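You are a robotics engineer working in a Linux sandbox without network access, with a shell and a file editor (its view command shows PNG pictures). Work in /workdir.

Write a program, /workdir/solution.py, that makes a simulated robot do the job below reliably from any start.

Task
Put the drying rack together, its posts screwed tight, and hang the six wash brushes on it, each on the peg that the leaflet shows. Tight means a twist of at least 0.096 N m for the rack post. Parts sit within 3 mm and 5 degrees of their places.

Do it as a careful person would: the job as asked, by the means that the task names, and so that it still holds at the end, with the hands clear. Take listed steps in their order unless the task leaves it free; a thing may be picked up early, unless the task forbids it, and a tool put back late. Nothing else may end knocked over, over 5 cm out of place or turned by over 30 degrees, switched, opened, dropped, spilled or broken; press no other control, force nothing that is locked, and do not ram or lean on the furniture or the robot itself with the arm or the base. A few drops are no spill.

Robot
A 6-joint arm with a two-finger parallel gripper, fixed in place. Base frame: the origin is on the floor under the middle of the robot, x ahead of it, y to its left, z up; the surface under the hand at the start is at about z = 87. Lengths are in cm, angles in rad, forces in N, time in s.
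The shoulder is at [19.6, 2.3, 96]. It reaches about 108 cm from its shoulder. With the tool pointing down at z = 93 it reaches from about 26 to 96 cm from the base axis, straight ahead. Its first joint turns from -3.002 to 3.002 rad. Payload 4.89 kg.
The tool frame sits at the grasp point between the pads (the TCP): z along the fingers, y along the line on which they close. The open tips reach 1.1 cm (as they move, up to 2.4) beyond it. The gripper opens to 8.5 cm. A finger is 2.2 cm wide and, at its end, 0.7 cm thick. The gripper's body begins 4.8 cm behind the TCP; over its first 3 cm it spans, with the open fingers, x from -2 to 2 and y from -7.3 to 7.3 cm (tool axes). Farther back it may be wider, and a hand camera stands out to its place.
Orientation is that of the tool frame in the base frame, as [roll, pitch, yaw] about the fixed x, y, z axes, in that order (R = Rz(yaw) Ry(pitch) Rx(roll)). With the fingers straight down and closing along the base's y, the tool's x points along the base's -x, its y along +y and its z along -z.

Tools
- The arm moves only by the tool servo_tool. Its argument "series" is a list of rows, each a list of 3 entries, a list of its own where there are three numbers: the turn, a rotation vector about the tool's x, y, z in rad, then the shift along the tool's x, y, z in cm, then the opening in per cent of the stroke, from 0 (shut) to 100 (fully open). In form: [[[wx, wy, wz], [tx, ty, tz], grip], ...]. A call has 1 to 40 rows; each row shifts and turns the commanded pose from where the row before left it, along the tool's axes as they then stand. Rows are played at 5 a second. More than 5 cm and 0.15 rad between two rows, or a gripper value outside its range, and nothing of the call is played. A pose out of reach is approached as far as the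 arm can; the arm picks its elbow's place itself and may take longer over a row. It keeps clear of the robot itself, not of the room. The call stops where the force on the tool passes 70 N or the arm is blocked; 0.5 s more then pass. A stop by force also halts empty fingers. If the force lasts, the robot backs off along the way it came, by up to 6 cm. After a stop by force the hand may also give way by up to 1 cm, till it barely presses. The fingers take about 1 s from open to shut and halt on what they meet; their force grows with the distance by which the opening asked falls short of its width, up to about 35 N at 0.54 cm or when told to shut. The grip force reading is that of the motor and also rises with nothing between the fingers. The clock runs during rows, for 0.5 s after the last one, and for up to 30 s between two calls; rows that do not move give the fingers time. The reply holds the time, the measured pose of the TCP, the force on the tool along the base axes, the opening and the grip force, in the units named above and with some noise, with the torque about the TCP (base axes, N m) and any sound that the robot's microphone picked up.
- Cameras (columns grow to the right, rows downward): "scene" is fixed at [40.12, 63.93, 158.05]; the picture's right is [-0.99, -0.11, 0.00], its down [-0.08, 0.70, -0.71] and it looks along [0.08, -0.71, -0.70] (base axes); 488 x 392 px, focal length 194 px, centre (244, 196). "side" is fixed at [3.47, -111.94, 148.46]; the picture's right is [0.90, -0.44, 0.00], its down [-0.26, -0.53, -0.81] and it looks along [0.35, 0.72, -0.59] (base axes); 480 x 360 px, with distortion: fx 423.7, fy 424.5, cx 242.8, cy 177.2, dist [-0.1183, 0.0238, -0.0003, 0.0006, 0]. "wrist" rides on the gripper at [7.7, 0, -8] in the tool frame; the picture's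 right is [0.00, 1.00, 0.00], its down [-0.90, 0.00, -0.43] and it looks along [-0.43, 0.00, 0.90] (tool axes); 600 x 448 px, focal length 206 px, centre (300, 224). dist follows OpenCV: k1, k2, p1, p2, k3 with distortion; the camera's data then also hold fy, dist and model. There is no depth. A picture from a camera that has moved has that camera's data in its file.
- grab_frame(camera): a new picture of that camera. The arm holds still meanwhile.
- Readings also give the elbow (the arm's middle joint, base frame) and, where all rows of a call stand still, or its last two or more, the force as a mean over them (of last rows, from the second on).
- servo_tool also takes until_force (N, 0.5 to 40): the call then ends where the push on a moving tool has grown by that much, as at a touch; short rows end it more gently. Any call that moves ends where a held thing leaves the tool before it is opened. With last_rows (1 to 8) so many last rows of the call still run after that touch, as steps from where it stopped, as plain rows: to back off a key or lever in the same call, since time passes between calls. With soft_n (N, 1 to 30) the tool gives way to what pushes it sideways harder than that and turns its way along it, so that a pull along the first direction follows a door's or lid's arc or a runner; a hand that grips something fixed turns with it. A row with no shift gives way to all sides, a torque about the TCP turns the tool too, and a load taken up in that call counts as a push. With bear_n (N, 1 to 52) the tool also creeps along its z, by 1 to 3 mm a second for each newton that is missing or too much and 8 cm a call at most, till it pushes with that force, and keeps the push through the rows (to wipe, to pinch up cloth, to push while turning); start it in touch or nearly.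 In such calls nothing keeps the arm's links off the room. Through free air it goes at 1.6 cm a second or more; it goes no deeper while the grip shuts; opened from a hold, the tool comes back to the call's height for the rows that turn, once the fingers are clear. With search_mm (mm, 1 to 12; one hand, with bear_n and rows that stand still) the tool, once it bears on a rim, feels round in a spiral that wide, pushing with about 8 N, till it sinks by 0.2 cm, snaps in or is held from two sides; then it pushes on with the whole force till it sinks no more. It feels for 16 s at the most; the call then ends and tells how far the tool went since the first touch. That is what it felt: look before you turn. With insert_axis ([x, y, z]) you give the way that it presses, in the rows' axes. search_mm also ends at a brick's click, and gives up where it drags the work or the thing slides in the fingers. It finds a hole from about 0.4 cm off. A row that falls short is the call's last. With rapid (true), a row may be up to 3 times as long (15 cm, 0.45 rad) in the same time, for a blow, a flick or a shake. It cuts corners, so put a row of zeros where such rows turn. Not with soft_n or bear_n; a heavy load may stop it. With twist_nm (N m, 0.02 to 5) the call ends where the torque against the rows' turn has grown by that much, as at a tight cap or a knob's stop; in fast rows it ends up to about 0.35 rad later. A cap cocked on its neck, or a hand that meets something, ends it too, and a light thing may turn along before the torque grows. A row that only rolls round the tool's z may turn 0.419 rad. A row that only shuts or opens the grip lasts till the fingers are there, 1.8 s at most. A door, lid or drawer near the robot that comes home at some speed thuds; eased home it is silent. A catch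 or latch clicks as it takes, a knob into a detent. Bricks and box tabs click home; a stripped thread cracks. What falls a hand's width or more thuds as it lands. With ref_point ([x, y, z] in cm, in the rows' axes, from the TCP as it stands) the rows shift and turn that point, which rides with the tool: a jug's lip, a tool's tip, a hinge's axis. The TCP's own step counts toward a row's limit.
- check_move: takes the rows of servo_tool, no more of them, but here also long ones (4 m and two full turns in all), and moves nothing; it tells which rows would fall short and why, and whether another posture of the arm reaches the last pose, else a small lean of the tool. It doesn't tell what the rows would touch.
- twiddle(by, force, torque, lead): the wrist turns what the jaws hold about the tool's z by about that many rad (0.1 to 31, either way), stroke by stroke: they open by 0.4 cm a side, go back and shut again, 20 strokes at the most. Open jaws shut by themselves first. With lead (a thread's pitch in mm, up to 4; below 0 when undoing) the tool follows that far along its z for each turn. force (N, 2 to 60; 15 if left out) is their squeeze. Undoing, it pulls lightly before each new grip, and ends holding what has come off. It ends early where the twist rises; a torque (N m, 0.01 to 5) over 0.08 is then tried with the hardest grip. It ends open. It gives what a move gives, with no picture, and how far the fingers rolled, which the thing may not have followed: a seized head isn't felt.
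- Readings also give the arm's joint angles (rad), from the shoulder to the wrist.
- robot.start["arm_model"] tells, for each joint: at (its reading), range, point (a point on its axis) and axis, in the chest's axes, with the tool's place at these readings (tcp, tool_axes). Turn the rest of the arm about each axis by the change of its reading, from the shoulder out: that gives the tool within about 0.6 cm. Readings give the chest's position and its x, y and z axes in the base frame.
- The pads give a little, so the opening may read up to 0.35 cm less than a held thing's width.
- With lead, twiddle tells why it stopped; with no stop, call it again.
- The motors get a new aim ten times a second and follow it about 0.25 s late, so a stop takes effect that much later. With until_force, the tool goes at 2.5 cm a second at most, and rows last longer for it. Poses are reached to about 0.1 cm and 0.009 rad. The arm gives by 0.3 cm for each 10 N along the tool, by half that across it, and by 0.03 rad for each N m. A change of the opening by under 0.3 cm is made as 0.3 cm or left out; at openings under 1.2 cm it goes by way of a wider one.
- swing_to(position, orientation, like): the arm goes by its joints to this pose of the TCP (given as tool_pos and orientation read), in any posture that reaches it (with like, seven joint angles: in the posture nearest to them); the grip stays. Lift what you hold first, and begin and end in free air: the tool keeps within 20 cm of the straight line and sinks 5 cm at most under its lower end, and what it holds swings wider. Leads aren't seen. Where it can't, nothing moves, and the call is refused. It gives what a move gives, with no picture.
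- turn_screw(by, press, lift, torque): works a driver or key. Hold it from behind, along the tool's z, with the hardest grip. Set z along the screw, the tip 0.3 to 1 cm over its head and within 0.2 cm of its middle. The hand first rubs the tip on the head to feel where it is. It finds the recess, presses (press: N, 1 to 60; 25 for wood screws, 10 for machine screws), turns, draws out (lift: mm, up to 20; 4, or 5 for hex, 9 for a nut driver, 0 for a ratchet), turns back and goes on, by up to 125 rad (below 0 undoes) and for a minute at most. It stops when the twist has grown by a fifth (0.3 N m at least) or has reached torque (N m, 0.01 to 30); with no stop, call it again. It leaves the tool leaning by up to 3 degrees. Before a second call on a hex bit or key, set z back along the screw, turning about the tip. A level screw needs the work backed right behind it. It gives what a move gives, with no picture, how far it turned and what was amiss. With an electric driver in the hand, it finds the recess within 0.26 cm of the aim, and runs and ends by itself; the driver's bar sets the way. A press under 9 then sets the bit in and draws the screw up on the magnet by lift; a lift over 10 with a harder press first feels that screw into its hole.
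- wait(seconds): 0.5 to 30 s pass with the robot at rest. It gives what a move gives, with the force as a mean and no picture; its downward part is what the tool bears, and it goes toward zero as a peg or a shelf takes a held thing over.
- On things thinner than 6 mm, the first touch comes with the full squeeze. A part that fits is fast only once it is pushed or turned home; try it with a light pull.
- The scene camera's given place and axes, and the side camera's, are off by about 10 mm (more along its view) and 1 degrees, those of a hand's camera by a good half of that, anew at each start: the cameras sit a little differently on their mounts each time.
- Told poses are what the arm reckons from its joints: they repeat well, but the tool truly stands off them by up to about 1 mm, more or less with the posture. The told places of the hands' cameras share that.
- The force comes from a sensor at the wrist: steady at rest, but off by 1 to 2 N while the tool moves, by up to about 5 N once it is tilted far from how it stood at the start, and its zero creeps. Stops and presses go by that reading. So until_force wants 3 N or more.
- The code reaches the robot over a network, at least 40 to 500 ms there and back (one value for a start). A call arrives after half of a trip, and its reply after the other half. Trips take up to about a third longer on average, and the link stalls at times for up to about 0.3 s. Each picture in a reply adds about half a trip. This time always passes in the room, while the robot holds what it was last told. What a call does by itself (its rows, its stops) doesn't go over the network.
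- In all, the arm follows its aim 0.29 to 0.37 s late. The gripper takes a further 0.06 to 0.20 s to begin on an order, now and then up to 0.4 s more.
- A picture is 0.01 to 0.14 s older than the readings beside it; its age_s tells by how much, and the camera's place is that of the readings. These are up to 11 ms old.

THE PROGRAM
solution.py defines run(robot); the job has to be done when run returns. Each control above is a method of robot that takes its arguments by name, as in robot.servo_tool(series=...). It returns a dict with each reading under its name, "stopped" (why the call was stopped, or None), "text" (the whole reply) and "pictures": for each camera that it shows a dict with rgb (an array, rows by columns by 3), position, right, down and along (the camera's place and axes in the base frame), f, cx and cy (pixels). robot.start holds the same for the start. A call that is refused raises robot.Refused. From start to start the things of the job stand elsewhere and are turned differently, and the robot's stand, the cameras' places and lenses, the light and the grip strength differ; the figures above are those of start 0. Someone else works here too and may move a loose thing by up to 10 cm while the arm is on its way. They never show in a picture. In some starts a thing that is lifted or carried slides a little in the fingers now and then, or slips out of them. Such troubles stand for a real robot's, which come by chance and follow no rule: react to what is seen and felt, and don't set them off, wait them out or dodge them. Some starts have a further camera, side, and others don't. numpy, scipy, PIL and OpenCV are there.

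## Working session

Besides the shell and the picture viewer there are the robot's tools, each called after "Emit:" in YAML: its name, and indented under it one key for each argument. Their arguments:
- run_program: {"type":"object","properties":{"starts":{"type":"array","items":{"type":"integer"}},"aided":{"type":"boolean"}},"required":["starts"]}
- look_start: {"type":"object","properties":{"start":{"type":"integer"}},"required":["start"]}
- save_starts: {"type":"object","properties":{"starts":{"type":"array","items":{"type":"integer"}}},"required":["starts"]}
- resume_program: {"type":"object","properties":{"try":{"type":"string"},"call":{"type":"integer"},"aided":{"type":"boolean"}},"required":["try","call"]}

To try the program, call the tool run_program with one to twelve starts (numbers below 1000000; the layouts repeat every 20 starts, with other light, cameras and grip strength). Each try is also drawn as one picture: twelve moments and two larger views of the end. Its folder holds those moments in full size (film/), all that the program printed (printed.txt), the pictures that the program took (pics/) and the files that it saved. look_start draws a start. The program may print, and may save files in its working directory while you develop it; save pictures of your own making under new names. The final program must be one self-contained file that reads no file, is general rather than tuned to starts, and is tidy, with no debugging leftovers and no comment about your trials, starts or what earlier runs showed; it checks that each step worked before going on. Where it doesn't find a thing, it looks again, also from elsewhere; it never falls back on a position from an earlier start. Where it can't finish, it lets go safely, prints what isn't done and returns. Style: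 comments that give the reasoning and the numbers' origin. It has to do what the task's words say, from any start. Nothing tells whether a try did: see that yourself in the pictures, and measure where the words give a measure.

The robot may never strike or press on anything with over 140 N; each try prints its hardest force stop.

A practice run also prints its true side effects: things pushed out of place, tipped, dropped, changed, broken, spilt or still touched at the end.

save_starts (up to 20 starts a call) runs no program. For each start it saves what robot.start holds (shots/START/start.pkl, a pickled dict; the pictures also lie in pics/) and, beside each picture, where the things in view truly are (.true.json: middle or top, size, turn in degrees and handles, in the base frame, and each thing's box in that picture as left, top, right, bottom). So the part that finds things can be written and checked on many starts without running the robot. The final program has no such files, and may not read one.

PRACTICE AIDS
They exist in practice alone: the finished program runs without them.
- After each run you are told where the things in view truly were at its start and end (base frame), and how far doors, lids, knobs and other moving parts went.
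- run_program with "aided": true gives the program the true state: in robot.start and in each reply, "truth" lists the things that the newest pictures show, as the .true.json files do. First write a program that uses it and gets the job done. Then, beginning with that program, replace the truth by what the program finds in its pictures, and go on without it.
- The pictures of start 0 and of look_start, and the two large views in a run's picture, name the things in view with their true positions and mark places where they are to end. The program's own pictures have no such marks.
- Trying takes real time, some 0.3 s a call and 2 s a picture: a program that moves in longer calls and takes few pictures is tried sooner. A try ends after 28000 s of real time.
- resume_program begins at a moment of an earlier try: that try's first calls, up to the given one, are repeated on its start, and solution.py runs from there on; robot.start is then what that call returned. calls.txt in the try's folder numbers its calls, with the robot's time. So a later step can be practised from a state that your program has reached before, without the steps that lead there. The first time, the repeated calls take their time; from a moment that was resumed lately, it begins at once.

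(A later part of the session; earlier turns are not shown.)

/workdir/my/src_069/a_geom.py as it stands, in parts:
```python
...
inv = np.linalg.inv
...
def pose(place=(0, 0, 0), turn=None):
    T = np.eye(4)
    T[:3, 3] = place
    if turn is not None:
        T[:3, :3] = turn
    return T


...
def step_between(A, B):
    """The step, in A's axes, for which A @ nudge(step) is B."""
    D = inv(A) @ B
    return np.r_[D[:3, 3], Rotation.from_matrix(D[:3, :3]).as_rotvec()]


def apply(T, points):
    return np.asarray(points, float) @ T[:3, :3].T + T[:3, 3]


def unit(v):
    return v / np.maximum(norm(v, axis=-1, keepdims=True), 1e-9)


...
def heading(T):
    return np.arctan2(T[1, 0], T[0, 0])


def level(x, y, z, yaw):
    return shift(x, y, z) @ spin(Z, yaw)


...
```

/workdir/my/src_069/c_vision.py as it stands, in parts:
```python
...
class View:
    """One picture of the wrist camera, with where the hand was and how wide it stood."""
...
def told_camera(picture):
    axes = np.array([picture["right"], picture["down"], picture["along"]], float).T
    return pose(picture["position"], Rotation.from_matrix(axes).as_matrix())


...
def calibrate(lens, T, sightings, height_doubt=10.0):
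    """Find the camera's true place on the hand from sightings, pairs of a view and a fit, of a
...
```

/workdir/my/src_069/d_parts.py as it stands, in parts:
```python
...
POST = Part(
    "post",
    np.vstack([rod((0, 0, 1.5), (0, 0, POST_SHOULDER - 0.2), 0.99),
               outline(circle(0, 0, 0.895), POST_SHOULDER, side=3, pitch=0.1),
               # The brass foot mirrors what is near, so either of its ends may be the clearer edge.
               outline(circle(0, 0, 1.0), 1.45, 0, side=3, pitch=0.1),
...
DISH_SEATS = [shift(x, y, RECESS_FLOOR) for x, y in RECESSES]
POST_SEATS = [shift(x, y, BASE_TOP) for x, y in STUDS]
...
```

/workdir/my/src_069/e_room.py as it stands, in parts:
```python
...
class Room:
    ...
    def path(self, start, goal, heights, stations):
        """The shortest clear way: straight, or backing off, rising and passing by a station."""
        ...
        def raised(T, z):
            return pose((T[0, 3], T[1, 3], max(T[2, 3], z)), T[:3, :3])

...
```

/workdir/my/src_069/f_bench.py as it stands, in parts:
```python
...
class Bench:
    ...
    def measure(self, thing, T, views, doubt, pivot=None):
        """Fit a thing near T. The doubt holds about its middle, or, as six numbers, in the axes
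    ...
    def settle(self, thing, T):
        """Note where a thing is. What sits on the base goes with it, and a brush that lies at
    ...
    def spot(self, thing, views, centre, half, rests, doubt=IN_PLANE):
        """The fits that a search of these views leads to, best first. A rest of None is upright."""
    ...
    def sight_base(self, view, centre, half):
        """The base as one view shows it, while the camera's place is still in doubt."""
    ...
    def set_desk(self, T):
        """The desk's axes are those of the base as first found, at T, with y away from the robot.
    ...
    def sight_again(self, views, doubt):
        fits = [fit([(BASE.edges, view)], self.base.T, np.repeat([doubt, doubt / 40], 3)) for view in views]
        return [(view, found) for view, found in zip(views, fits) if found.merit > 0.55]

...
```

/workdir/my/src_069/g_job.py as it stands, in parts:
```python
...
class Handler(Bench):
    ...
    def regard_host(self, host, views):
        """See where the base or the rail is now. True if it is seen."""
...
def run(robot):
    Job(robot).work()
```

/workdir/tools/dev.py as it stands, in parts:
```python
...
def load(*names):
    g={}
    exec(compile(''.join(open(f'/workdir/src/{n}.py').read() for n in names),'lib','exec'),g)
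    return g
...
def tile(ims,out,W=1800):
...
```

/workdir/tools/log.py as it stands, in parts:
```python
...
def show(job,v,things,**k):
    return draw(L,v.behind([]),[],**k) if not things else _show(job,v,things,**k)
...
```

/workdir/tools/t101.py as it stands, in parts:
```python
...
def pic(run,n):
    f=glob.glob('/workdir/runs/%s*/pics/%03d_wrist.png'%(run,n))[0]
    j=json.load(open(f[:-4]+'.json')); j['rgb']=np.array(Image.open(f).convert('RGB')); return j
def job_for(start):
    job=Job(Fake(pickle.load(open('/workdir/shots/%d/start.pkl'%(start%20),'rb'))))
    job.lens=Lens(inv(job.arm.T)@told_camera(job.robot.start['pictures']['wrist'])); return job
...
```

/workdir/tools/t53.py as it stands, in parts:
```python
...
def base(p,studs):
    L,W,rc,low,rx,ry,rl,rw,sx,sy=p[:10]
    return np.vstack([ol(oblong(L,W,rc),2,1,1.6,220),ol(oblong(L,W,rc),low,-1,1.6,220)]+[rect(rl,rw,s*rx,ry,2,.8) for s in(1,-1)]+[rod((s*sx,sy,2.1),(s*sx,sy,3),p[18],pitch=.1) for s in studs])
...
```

View /workdir/my/s459.png

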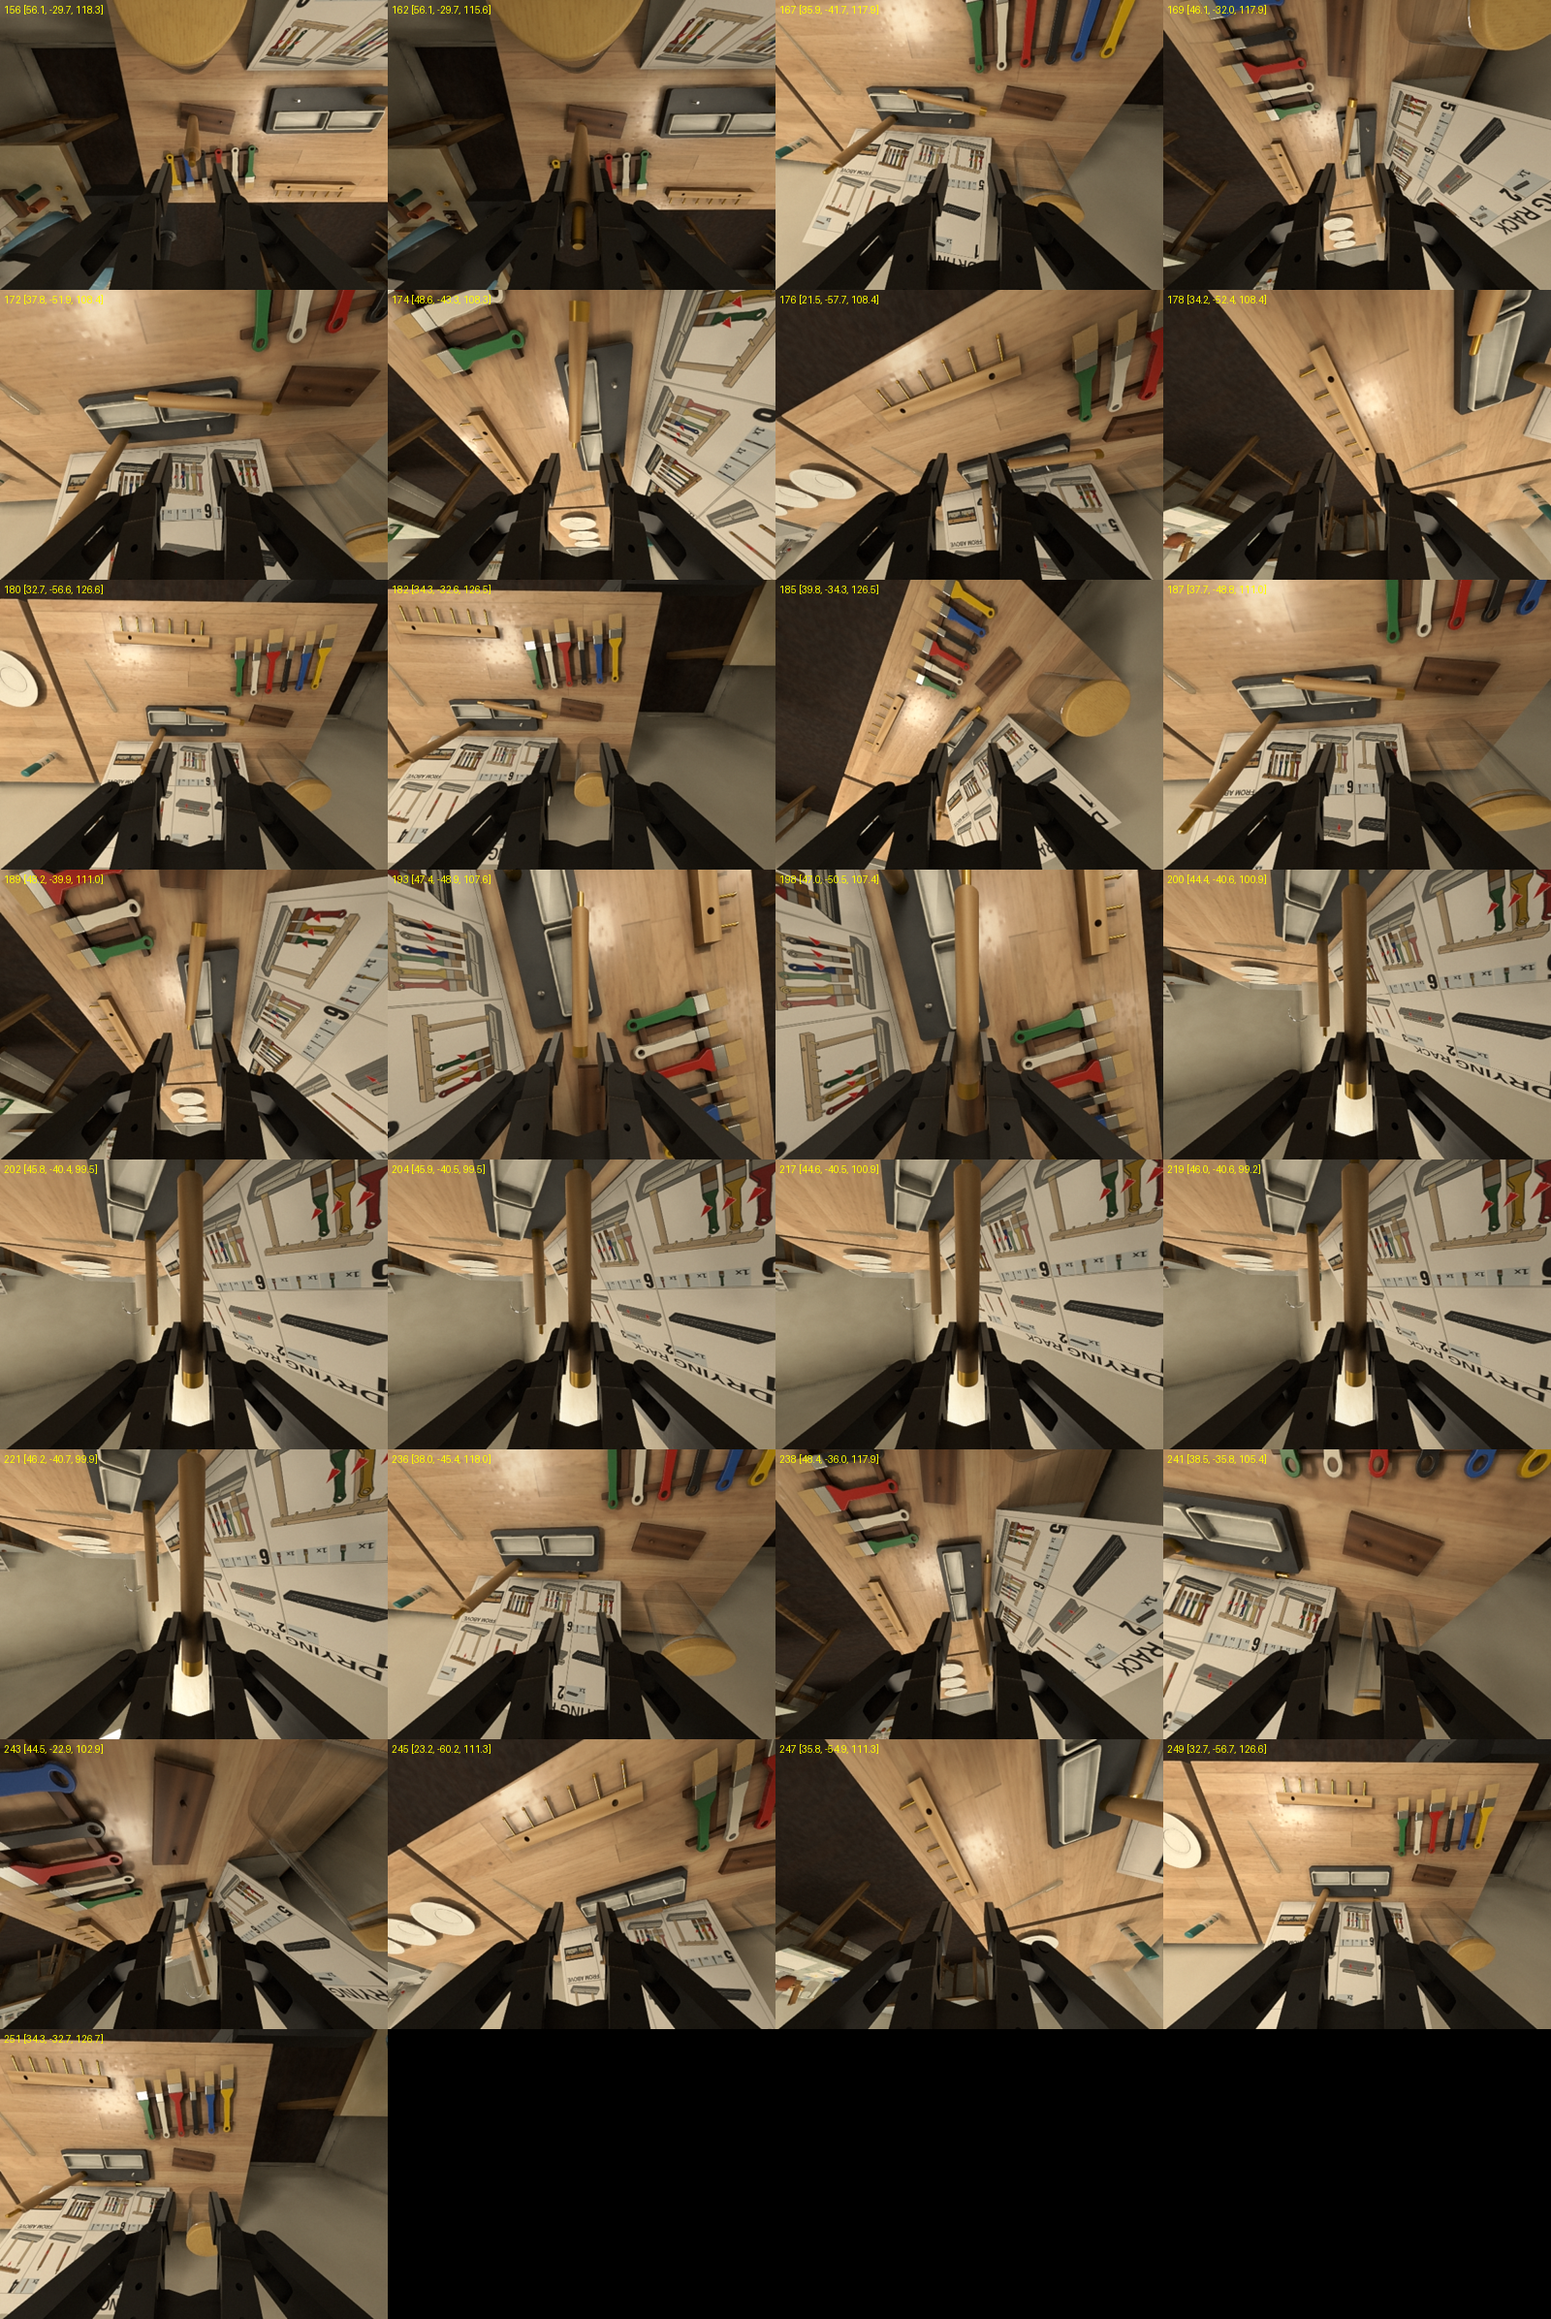

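View /workdir/my/s456.png

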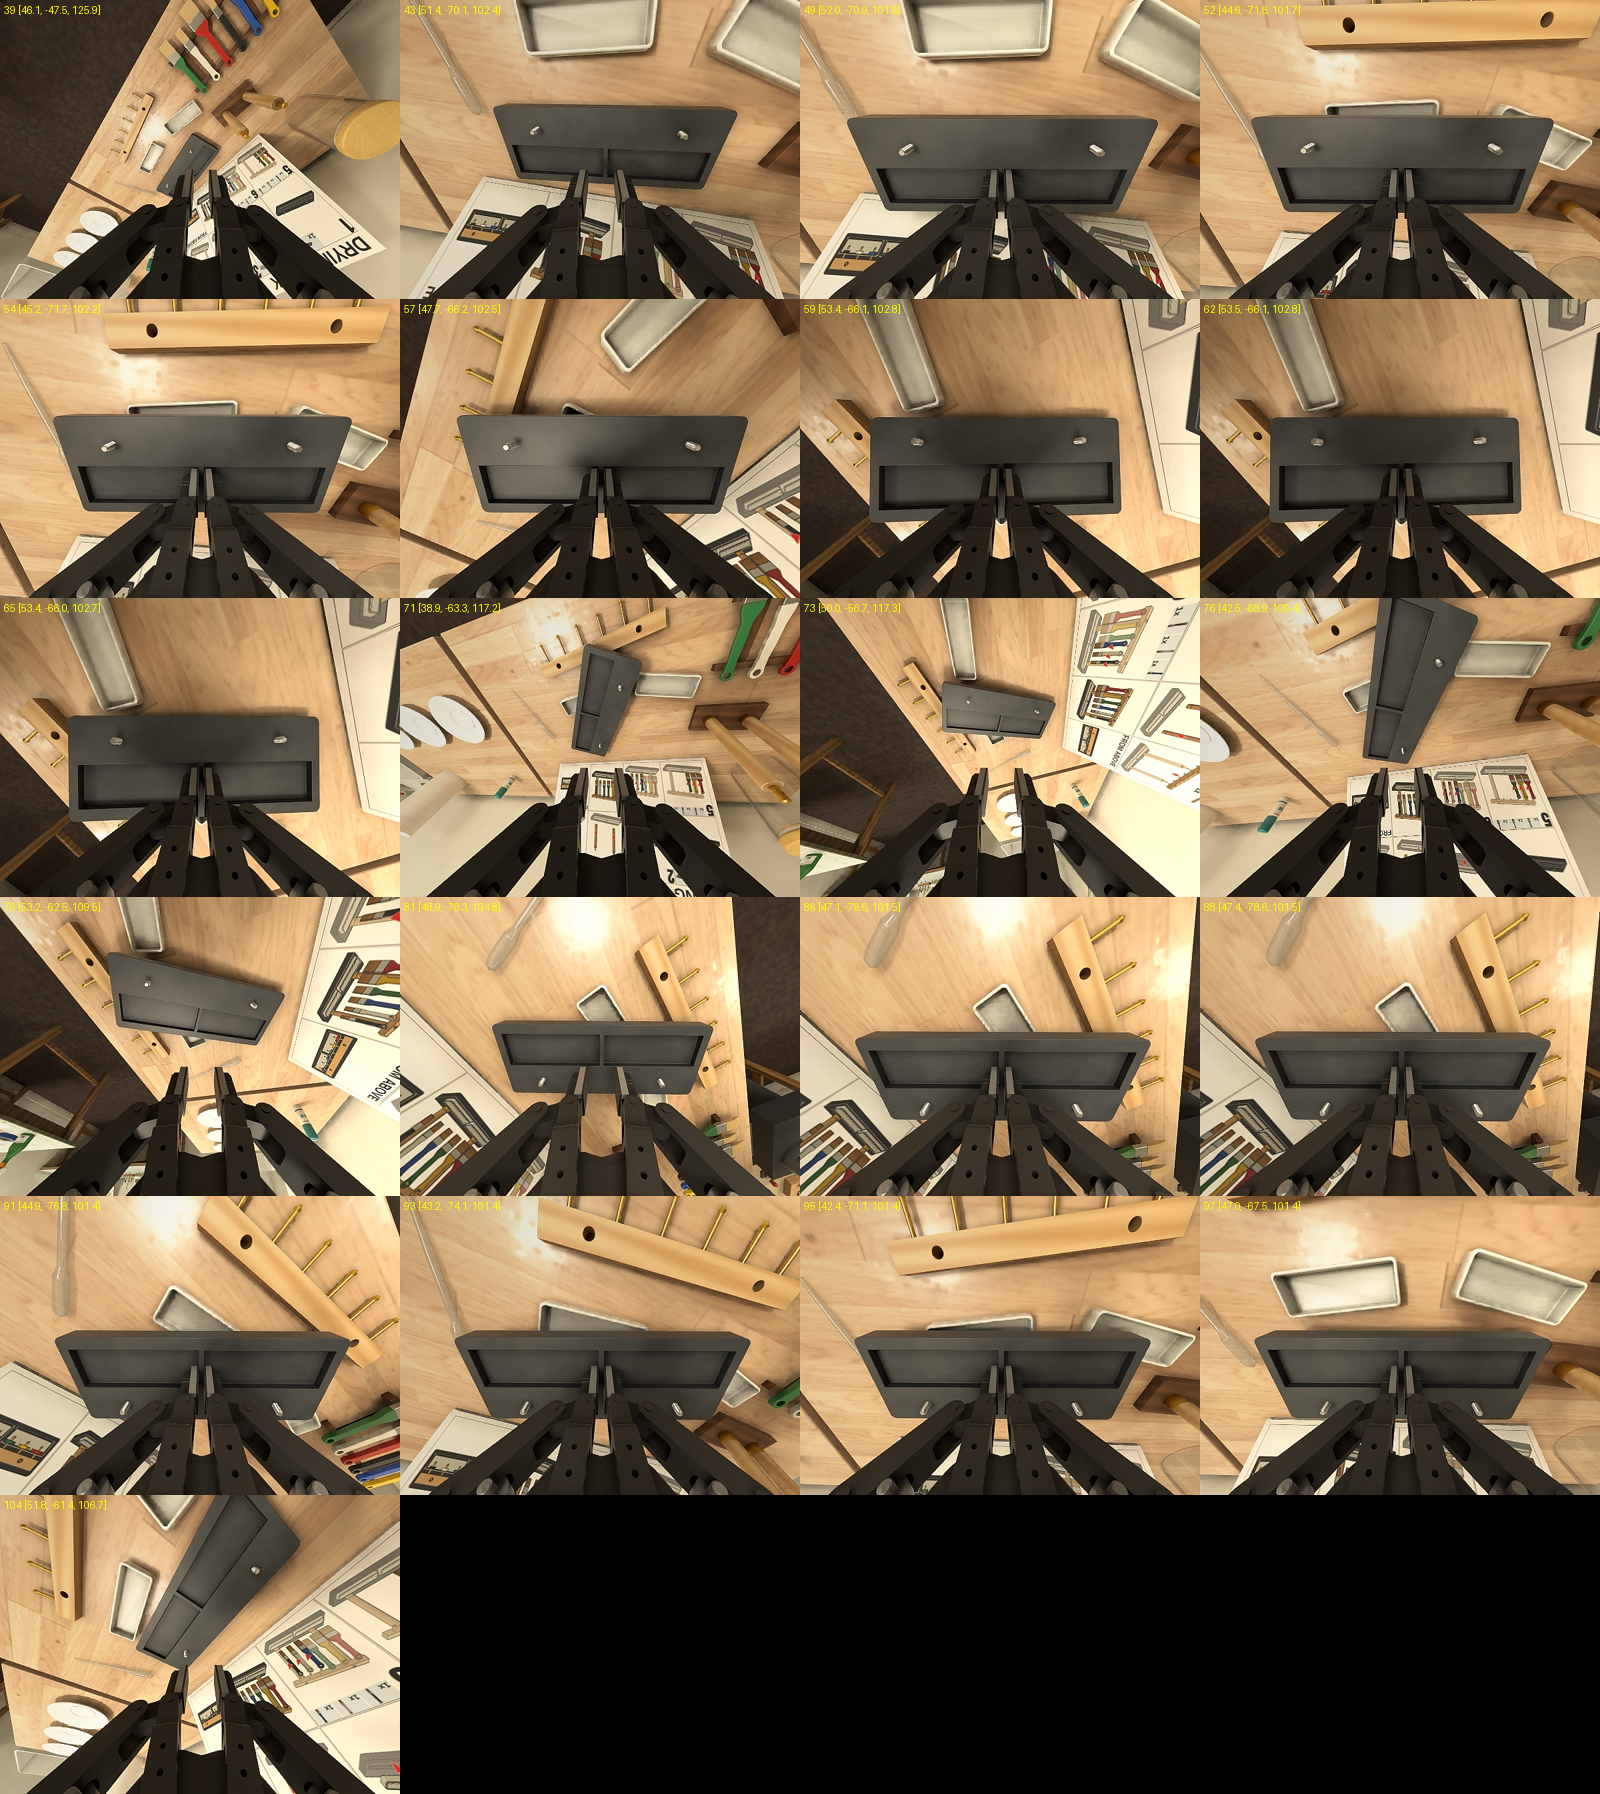

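```bash
cd /workdir/tools && cat > replay.py <<'E'
from t101 import *
class Replay:
    """Rebuild the calibration of a clean run from its pictures."""
    def __init__(s,run,x,y,yaw,last=27):
        s.run=run; s.job=job=job_for(int(run.split('start')[1]))
        p=pic(run,0); j=open('/workdir/runs/%s/pics/000_wrist.json'%run)
        s.numbers=sorted(int(f.split('/')[-1][:3]) for f in glob.glob('/workdir/runs/%s/pics/*_wrist.png'%run))
        T0=level(x,y,86.97,np.radians(yaw)); job.set_desk(T0)
        views=[s.V(n) for n in s.numbers if 6<n<=last]
        k=[(v,job.sight_base(v,job.base.middle,16)) for v in views]; k=[p for p in k if p[1].merit>.55]
        T,_=calibrate(job.lens,T0,k); job.settle(job.base,T); job.lens.doubt_px=4
        k=job.sight_again(views,.2); T,n=calibrate(job.lens,raised(T,86.97-T[2,3]),k,.01); job.set_desk(T); s.T=T
        print(run,'agree',n,len(k),'mount',step_between(job.lens.told,job.lens.mount),T[:3,3],np.degrees(heading(T)).round(1))
    def V(s,n,w=8.5):
        p=pic(s.run,n); v=View(p,told_camera(p)@inv(s.job.lens.told),w,s.job.lens); v.n=n; return v
def cached(run,*a,**k):
    import os
    f='/workdir/my/cal_%s.pkl'%run
    if not os.path.exists(f):
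        r=Replay(run,*a,**k); pickle.dump((r.job.lens.mount,r.T),open(f,'wb')); return r
    r=Replay.__new__(Replay); r.run=run; r.job=job_for(int(run.split('start')[1]))
    r.job.lens.mount,r.T=pickle.load(open(f,'rb')); r.job.lens.doubt_px=4; r.job.set_desk(r.T); return r
E
cat > t108.py <<'E'
from replay import *
r=cached('069_start459',50.1,-58.6,91); job=r.job
job.settle(job.base,level(49.6,-58.6,86.97,np.radians(-89)))
for th,seat in zip((*job.dishes,job.posts[1]),(*DISH_SEATS,POST_SEATS[1])): th.seat=seat; th.lost=False
job.regard_host(job.base,[r.V(236,3.6),r.V(238,3.6)]); job.settle(job.base,job.base.T)
post=job.posts[0]
if __name__=='__main__':
  rests=[raised(rest,z) for rest in POST.rests for z in (0,1.3)]+[None]
  for ns in ((167,169),(180,182,185)):
    views=[r.V(n,3.6) for n in ns]
    fits=job.spot(post,views,np.r_[48,-50,86.97],22,rests,(0.6,0.8,0.1,0.05))
    for f in fits[:8]: print(ns,'s%.2f l%.2f n%d'%(f.support,f.likeness,f.count),apply(f.T,POST.middle),f.T[:3,2])
E
python3 t108.py; cat ../src/c_search.py
```

```text
069_start459 agree 8 8 mount [ 0.192  0.235  0.419  0.006 -0.003 -0.002] [ 50.168 -58.456  86.969] 90.7
(167, 169) s0.67 l0.76 n238 [ 28.824 -59.735  89.441] [-0.014  0.997 -0.08 ]
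(167, 169) s0.59 l0.77 n221 [ 29.071 -61.127  89.946] [-0.037 -0.999 -0.007]
(167, 169) s0.59 l0.77 n220 [ 28.917 -61.399  89.695] [-0.028 -1.     0.009]
(167, 169) s0.44 l0.75 n308 [ 46.884 -52.752  88.646] [-0.224 -0.968  0.116]
(167, 169) s0.38 l0.81 n268 [ 30.355 -61.383  88.173] [-0.015  0.996 -0.086]
(167, 169) s0.35 l0.45 n264 [ 46.942 -52.286  88.646] [0.189 0.98  0.058]
(167, 169) s0.24 l0.70 n175 [ 53.615 -70.937  97.776] [ 0.057 -0.072  0.996]
(167, 169) s0.43 l0.25 n198 [ 53.842 -65.163  98.335] [-0.012 -0.02   1.   ]
(180, 182, 185) s0.51 l0.80 n790 [ 47.009 -51.316  90.682] [0.191 0.981 0.03 ]
(180, 182, 185) s0.44 l0.62 n280 [ 47.683 -52.195  87.835] [-0.217 -0.976 -0.016]
(180, 182, 185) s0.42 l0.77 n497 [ 47.737 -52.016  89.691] [-0.165 -0.983  0.084]
(180, 182, 185) s0.39 l0.74 n859 [ 28.437 -61.655  88.425] [-0.014 -0.997  0.071]
(180, 182, 185) s0.39 l0.74 n852 [ 28.363 -66.649  88.172] [-0.053 -0.998  0.019]
(180, 182, 185) s0.47 l0.42 n225 [ 48.511 -52.313  87.392] [ 0.245  0.956 -0.164]
(180, 182, 185) s0.36 l0.74 n855 [ 28.503 -61.078  88.834] [-0.028 -0.999 -0.029]
(180, 182, 185) s0.32 l0.75 n868 [ 28.468 -64.983  88.336] [ 0.041  0.992 -0.122]


def edge_field(rgb):
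    """For each pixel how sure an edge is (0 to 1) and, as an angle doubled, which way it faces."""
    smooth = cv2.GaussianBlur(rgb, (0, 0), 0.7)
    light = cv2.GaussianBlur(rgb.mean(2), (0, 0), 2.5) + 25.0
    change = (cv2.Sobel(smooth, -1, 1, 0) + 1j * cv2.Sobel(smooth, -1, 0, 1)) / 8
    grey = change.mean(2, keepdims=True)
    doubled = ((grey + 2.0 * (change - grey)) ** 2).mean(2) / light ** 2
    return doubled / (np.abs(doubled) + 0.035 ** 2)


def peaks(score, size):
    """The indices of the highest local maxima, best first."""
    found = np.argwhere((score == maximum_filter(score, size, mode="wrap")) & (score > -0.15))
    return found[np.argsort(-score[tuple(found.T)])[:40]]


def grid(centre, half, pitch, z):
    ticks = np.arange(-half, half, pitch)
    x, y = np.meshgrid(centre[0] + ticks, centre[1] + ticks)
    return np.dstack([x, y, np.full_like(x, z)])


def search_lying(part, lying, views, centre, half):
    """Likely poses of a part that rests as `lying` has it, but anywhere and turned any way.

    The views are redrawn as a plan at the height of the part's upper edges, and the part's
    drawing, edges and paint, is slid and turned over that plan.
    """
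    pitch = part.grain
    table = moved(lying, part.edges.table)
    place, way, radius = table[:, :3], table[:, 3:6], table[:, 12]
    place = place + radius[:, None] * unit(np.cross(way, Z))
    upper = (np.abs(way[:, 2]) < 0.5) & ((radius != 0) | (table[:, 8] > 0.5) | (table[:, 11] > 0.3))
    place, way = place[upper], way[upper]
    middle = np.r_[(place.min(0) + place.max(0))[:2] / 2, 0]
    paint = apply(lying, part.paint) - middle
    place = place - middle

    places = grid(centre, half, pitch, place[:, 2].mean())
    plan, cover = np.zeros(places.shape, np.float32), np.zeros(places.shape[:2], np.float32)
    for view in views:
        rgb = view.colours(places)
        shown = cv2.erode(view.shows(places).astype(np.uint8), np.ones((5, 5), np.uint8))
        field = edge_field(rgb)
        plan += shown[..., None] * np.dstack([field.real, field.imag, part.likeness(tone(rgb) - view.wood) - 1])
        cover += shown
    plan /= np.maximum(cover, 1)[..., None]

    reach = int(norm(place[:, :2], axis=1).max() / pitch) + 2
    plan = cv2.copyMakeBorder(plan, reach, reach, reach, reach, cv2.BORDER_CONSTANT)
    span = np.pi if part.even else 2 * np.pi
    yaws = np.linspace(0, span, int(span * reach / 2.5), endpoint=False)
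    scores = np.zeros((len(yaws), *cover.shape), np.float32)
    for k, yaw in enumerate(yaws):
        drawing = np.zeros((2 * reach + 1, 2 * reach + 1, 3), np.float32)
        facing = -np.exp(2j * (np.arctan2(way[:, 1], way[:, 0]) + yaw)) / len(place)
        for points, layer, value in ((place, 0, facing.real), (place, 1, facing.imag), (paint, 2, 0.5 / len(paint))):
            cell = np.rint(apply(spin(Z, yaw), points) / pitch).astype(int) + reach
            np.add.at(drawing, (cell[:, 1], cell[:, 0], layer), value)
        scores[k] = cv2.matchTemplate(plan, drawing, cv2.TM_CCORR)
    return [level(*places[row, column, :2], 0, yaws[k]) @ pose(-middle) @ lying
            for k, row, column in peaks(scores, (9, 15, 15))]


def search_standing(radius, low, high, views, centre, half):
    """Likely places of an upright rod: where both its flanks lie on edges in all the views."""
    places = grid(centre, half, 0.25, 0.0)
    total, cover = np.zeros(places.shape[:2]), np.zeros(places.shape[:2])
    for view in views:
        field = edge_field(view.rgb)
        field = np.dstack([field.real, field.imag, view.free()]).astype(np.float32)
        flank = radius * unit(np.cross(places - view.camera[:3, 3], Z))
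        for side in (-1, 1):
            ends = [view.pixels(places + side * flank + z * Z) for z in (low, high)]
            run = (ends[1] - ends[0]) @ (1, 1j)
            facing = -np.conj(run / np.maximum(np.abs(run), 20)) ** 2
            for z in np.linspace(low, high, 8):
                seen = view.colours(places + side * flank + z * Z, field)
                total += seen[..., 2] * ((seen[..., 0] + 1j * seen[..., 1]) * facing).real
                cover += seen[..., 2]
    score = total / np.maximum(cover, 0.7 * 16 * len(views))
    return [places[row, column, :2] for row, column in peaks(score, 9)]
```

```bash
cd /workdir/tools && cat > t109.py <<'E'
from t108 import *
def lying(mid,d):
    d=unit(np.array(d,float)); x=unit(np.cross(np.cross(d,Z),d))*-1
    T=pose(mid,np.c_[x,np.cross(d,x),d]); return T@pose(-POST.middle)
if __name__=='__main__':
  ims=[]
  for ns in ((172,174),(187,189),(193,)):
    views=[r.V(n,3.6 if n<190 else 3.0) for n in ns]
    for sgn in (-1,1):
      for along in (-1,0,1):
        d=np.array([0.19,0.98,0.0])
        T=lying(np.array([47.0,-52.3,90.9])+along*d,sgn*d)
        f=job.measure(post,T,views,(0.5,0.8,0.2,0.05)); f=job.measure(post,f.T,views,(0.2,0.2,0.05,0.02))
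        print(ns,sgn,along,'s%.2f l%.2f n%d hits %.0f'%(f.support,f.likeness,f.count,f.hits),apply(f.T,POST.middle),f.T[:3,2])
        if along==0 and ns!=(172,174): ims+=[show(job,v,[(post,f.T)],k=3,pad=15) for v in views]
  tile(ims,'/workdir/my/p459.png',W=1500)
E
python3 t109.py
```

```text
(172, 174) -1 -1 s0.51 l0.89 n538 hits 342 [ 46.574 -52.761  90.978] [-0.2   -0.98  -0.007]
(172, 174) -1 0 s0.51 l0.89 n538 hits 342 [ 46.573 -52.762  90.978] [-0.2   -0.98  -0.007]
(172, 174) -1 1 s0.65 l0.89 n539 hits 397 [ 46.837 -51.445  91.009] [-0.202 -0.979 -0.001]
(172, 174) 1 -1 s0.30 l0.81 n563 hits 265 [ 46.489 -53.169  90.973] [0.201 0.98  0.007]
(172, 174) 1 0 s0.34 l0.85 n533 hits 283 [ 46.724 -52.036  90.983] [0.202 0.979 0.002]
(172, 174) 1 1 s0.56 l0.89 n526 hits 346 [ 46.974 -50.804  91.005] [0.202 0.979 0.004]
(187, 189) -1 -1 s0.39 l0.88 n566 hits 320 [ 46.533 -53.082  90.905] [-0.198 -0.98  -0.012]
(187, 189) -1 0 s0.51 l0.87 n570 hits 368 [ 46.585 -52.76   90.951] [-0.199 -0.98  -0.009]
(187, 189) -1 1 s0.69 l0.85 n538 hits 403 [ 46.859 -51.384  90.975] [-0.205 -0.979  0.011]
(187, 189) 1 -1 s0.34 l0.80 n578 hits 286 [ 46.559 -52.911  90.922] [0.201 0.98  0.009]
(187, 189) 1 0 s0.34 l0.83 n571 hits 301 [ 46.747 -51.995  90.931] [0.201 0.98  0.005]
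(187, 189) 1 1 s0.50 l0.88 n563 hits 369 [ 46.981 -50.846  90.943] [0.202 0.979 0.001]
(193,) -1 -1 s0.48 l0.90 n269 hits 172 [ 46.532 -52.822  91.114] [-0.201 -0.979 -0.022]
(193,) -1 0 s0.50 l0.90 n272 hits 172 [ 46.535 -52.82   91.145] [-0.201 -0.98  -0.016]
(193,) -1 1 s0.68 l0.89 n269 hits 202 [ 46.861 -51.226  90.989] [-0.202 -0.978  0.05 ]
(193,) 1 -1 s0.41 l0.84 n266 hits 148 [ 46.565 -52.657  90.948] [0.201 0.977 0.073]
(193,) 1 0 s0.34 l0.87 n269 hits 142 [ 46.673 -52.138  90.952] [0.2   0.977 0.073]
(193,) 1 1 s0.63 l0.92 n268 hits 189 [ 46.947 -50.827  91.131] [0.201 0.979 0.025]
```

View /workdir/my/p459.png

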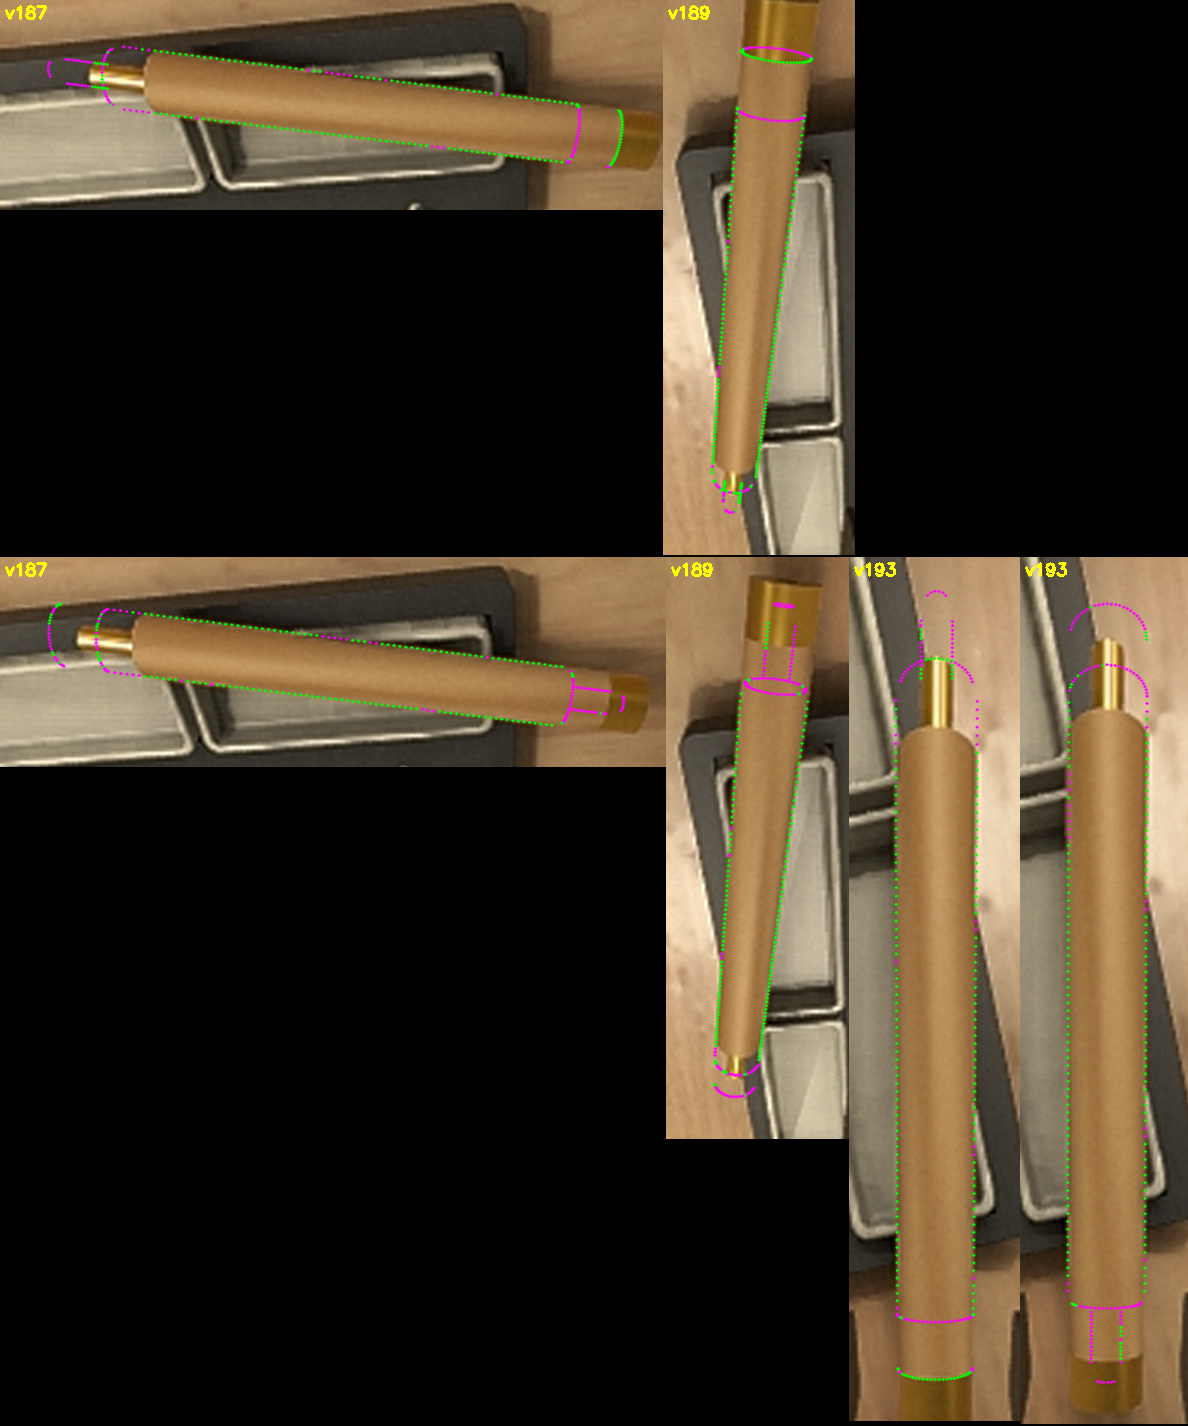

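```bash
cd /workdir && md5sum solution.py my/final_069.py && wc -l src/*.py && ls && ls tools | tail -40
```

```text
d6fd8a3cecc5eee39ccbf4aa174b4b8f  solution.py
d6fd8a3cecc5eee39ccbf4aa174b4b8f  my/final_069.py
    95 src/a_geom.py
   180 src/b_arm.py
    84 src/c_search.py
   392 src/c_vision.py
   185 src/d_parts.py
   128 src/e_room.py
    35 src/exp_head.py
   391 src/f_bench.py
   621 src/g_job.py
    65 src/x_dev.py
    16 src/x_exp.py
    18 src/y1.py
    33 src/y10.py
    18 src/y11.py
     7 src/y12.py
     7 src/y13.py
    33 src/y14.py
    39 src/y15.py
    15 src/y16.py
    52 src/y17.py
    26 src/y2.py
    25 src/y3.py
    27 src/y4.py
    22 src/y5.py
    29 src/y6.py
    19 src/y7.py
    11 src/y8.py
     5 src/y9.py
     1 src/z_arg.py
    14 src/z_res.py
  2593 total
build.sh
dev.sh
my
pics
runs
shots
solution.py
src
start0
tools
t69.py
t7.py
t70.py
t71.py
t72.py
t73.py
t74.py
t75.py
t76.py
t77.py
t78.py
t79.py
t8.py
t80.py
t81.py
t82.py
t83.py
t84.py
t85.py
t86.py
t87.py
t88.py
t89.py
t9.py
t90.py
t91.py
t92.py
t93.py
t94.py
t95.py
t96.py
t97.py
t98.py
t99.py
tidy.sh
v1.py
v2.py
v3.py
v4.py
z.py
```

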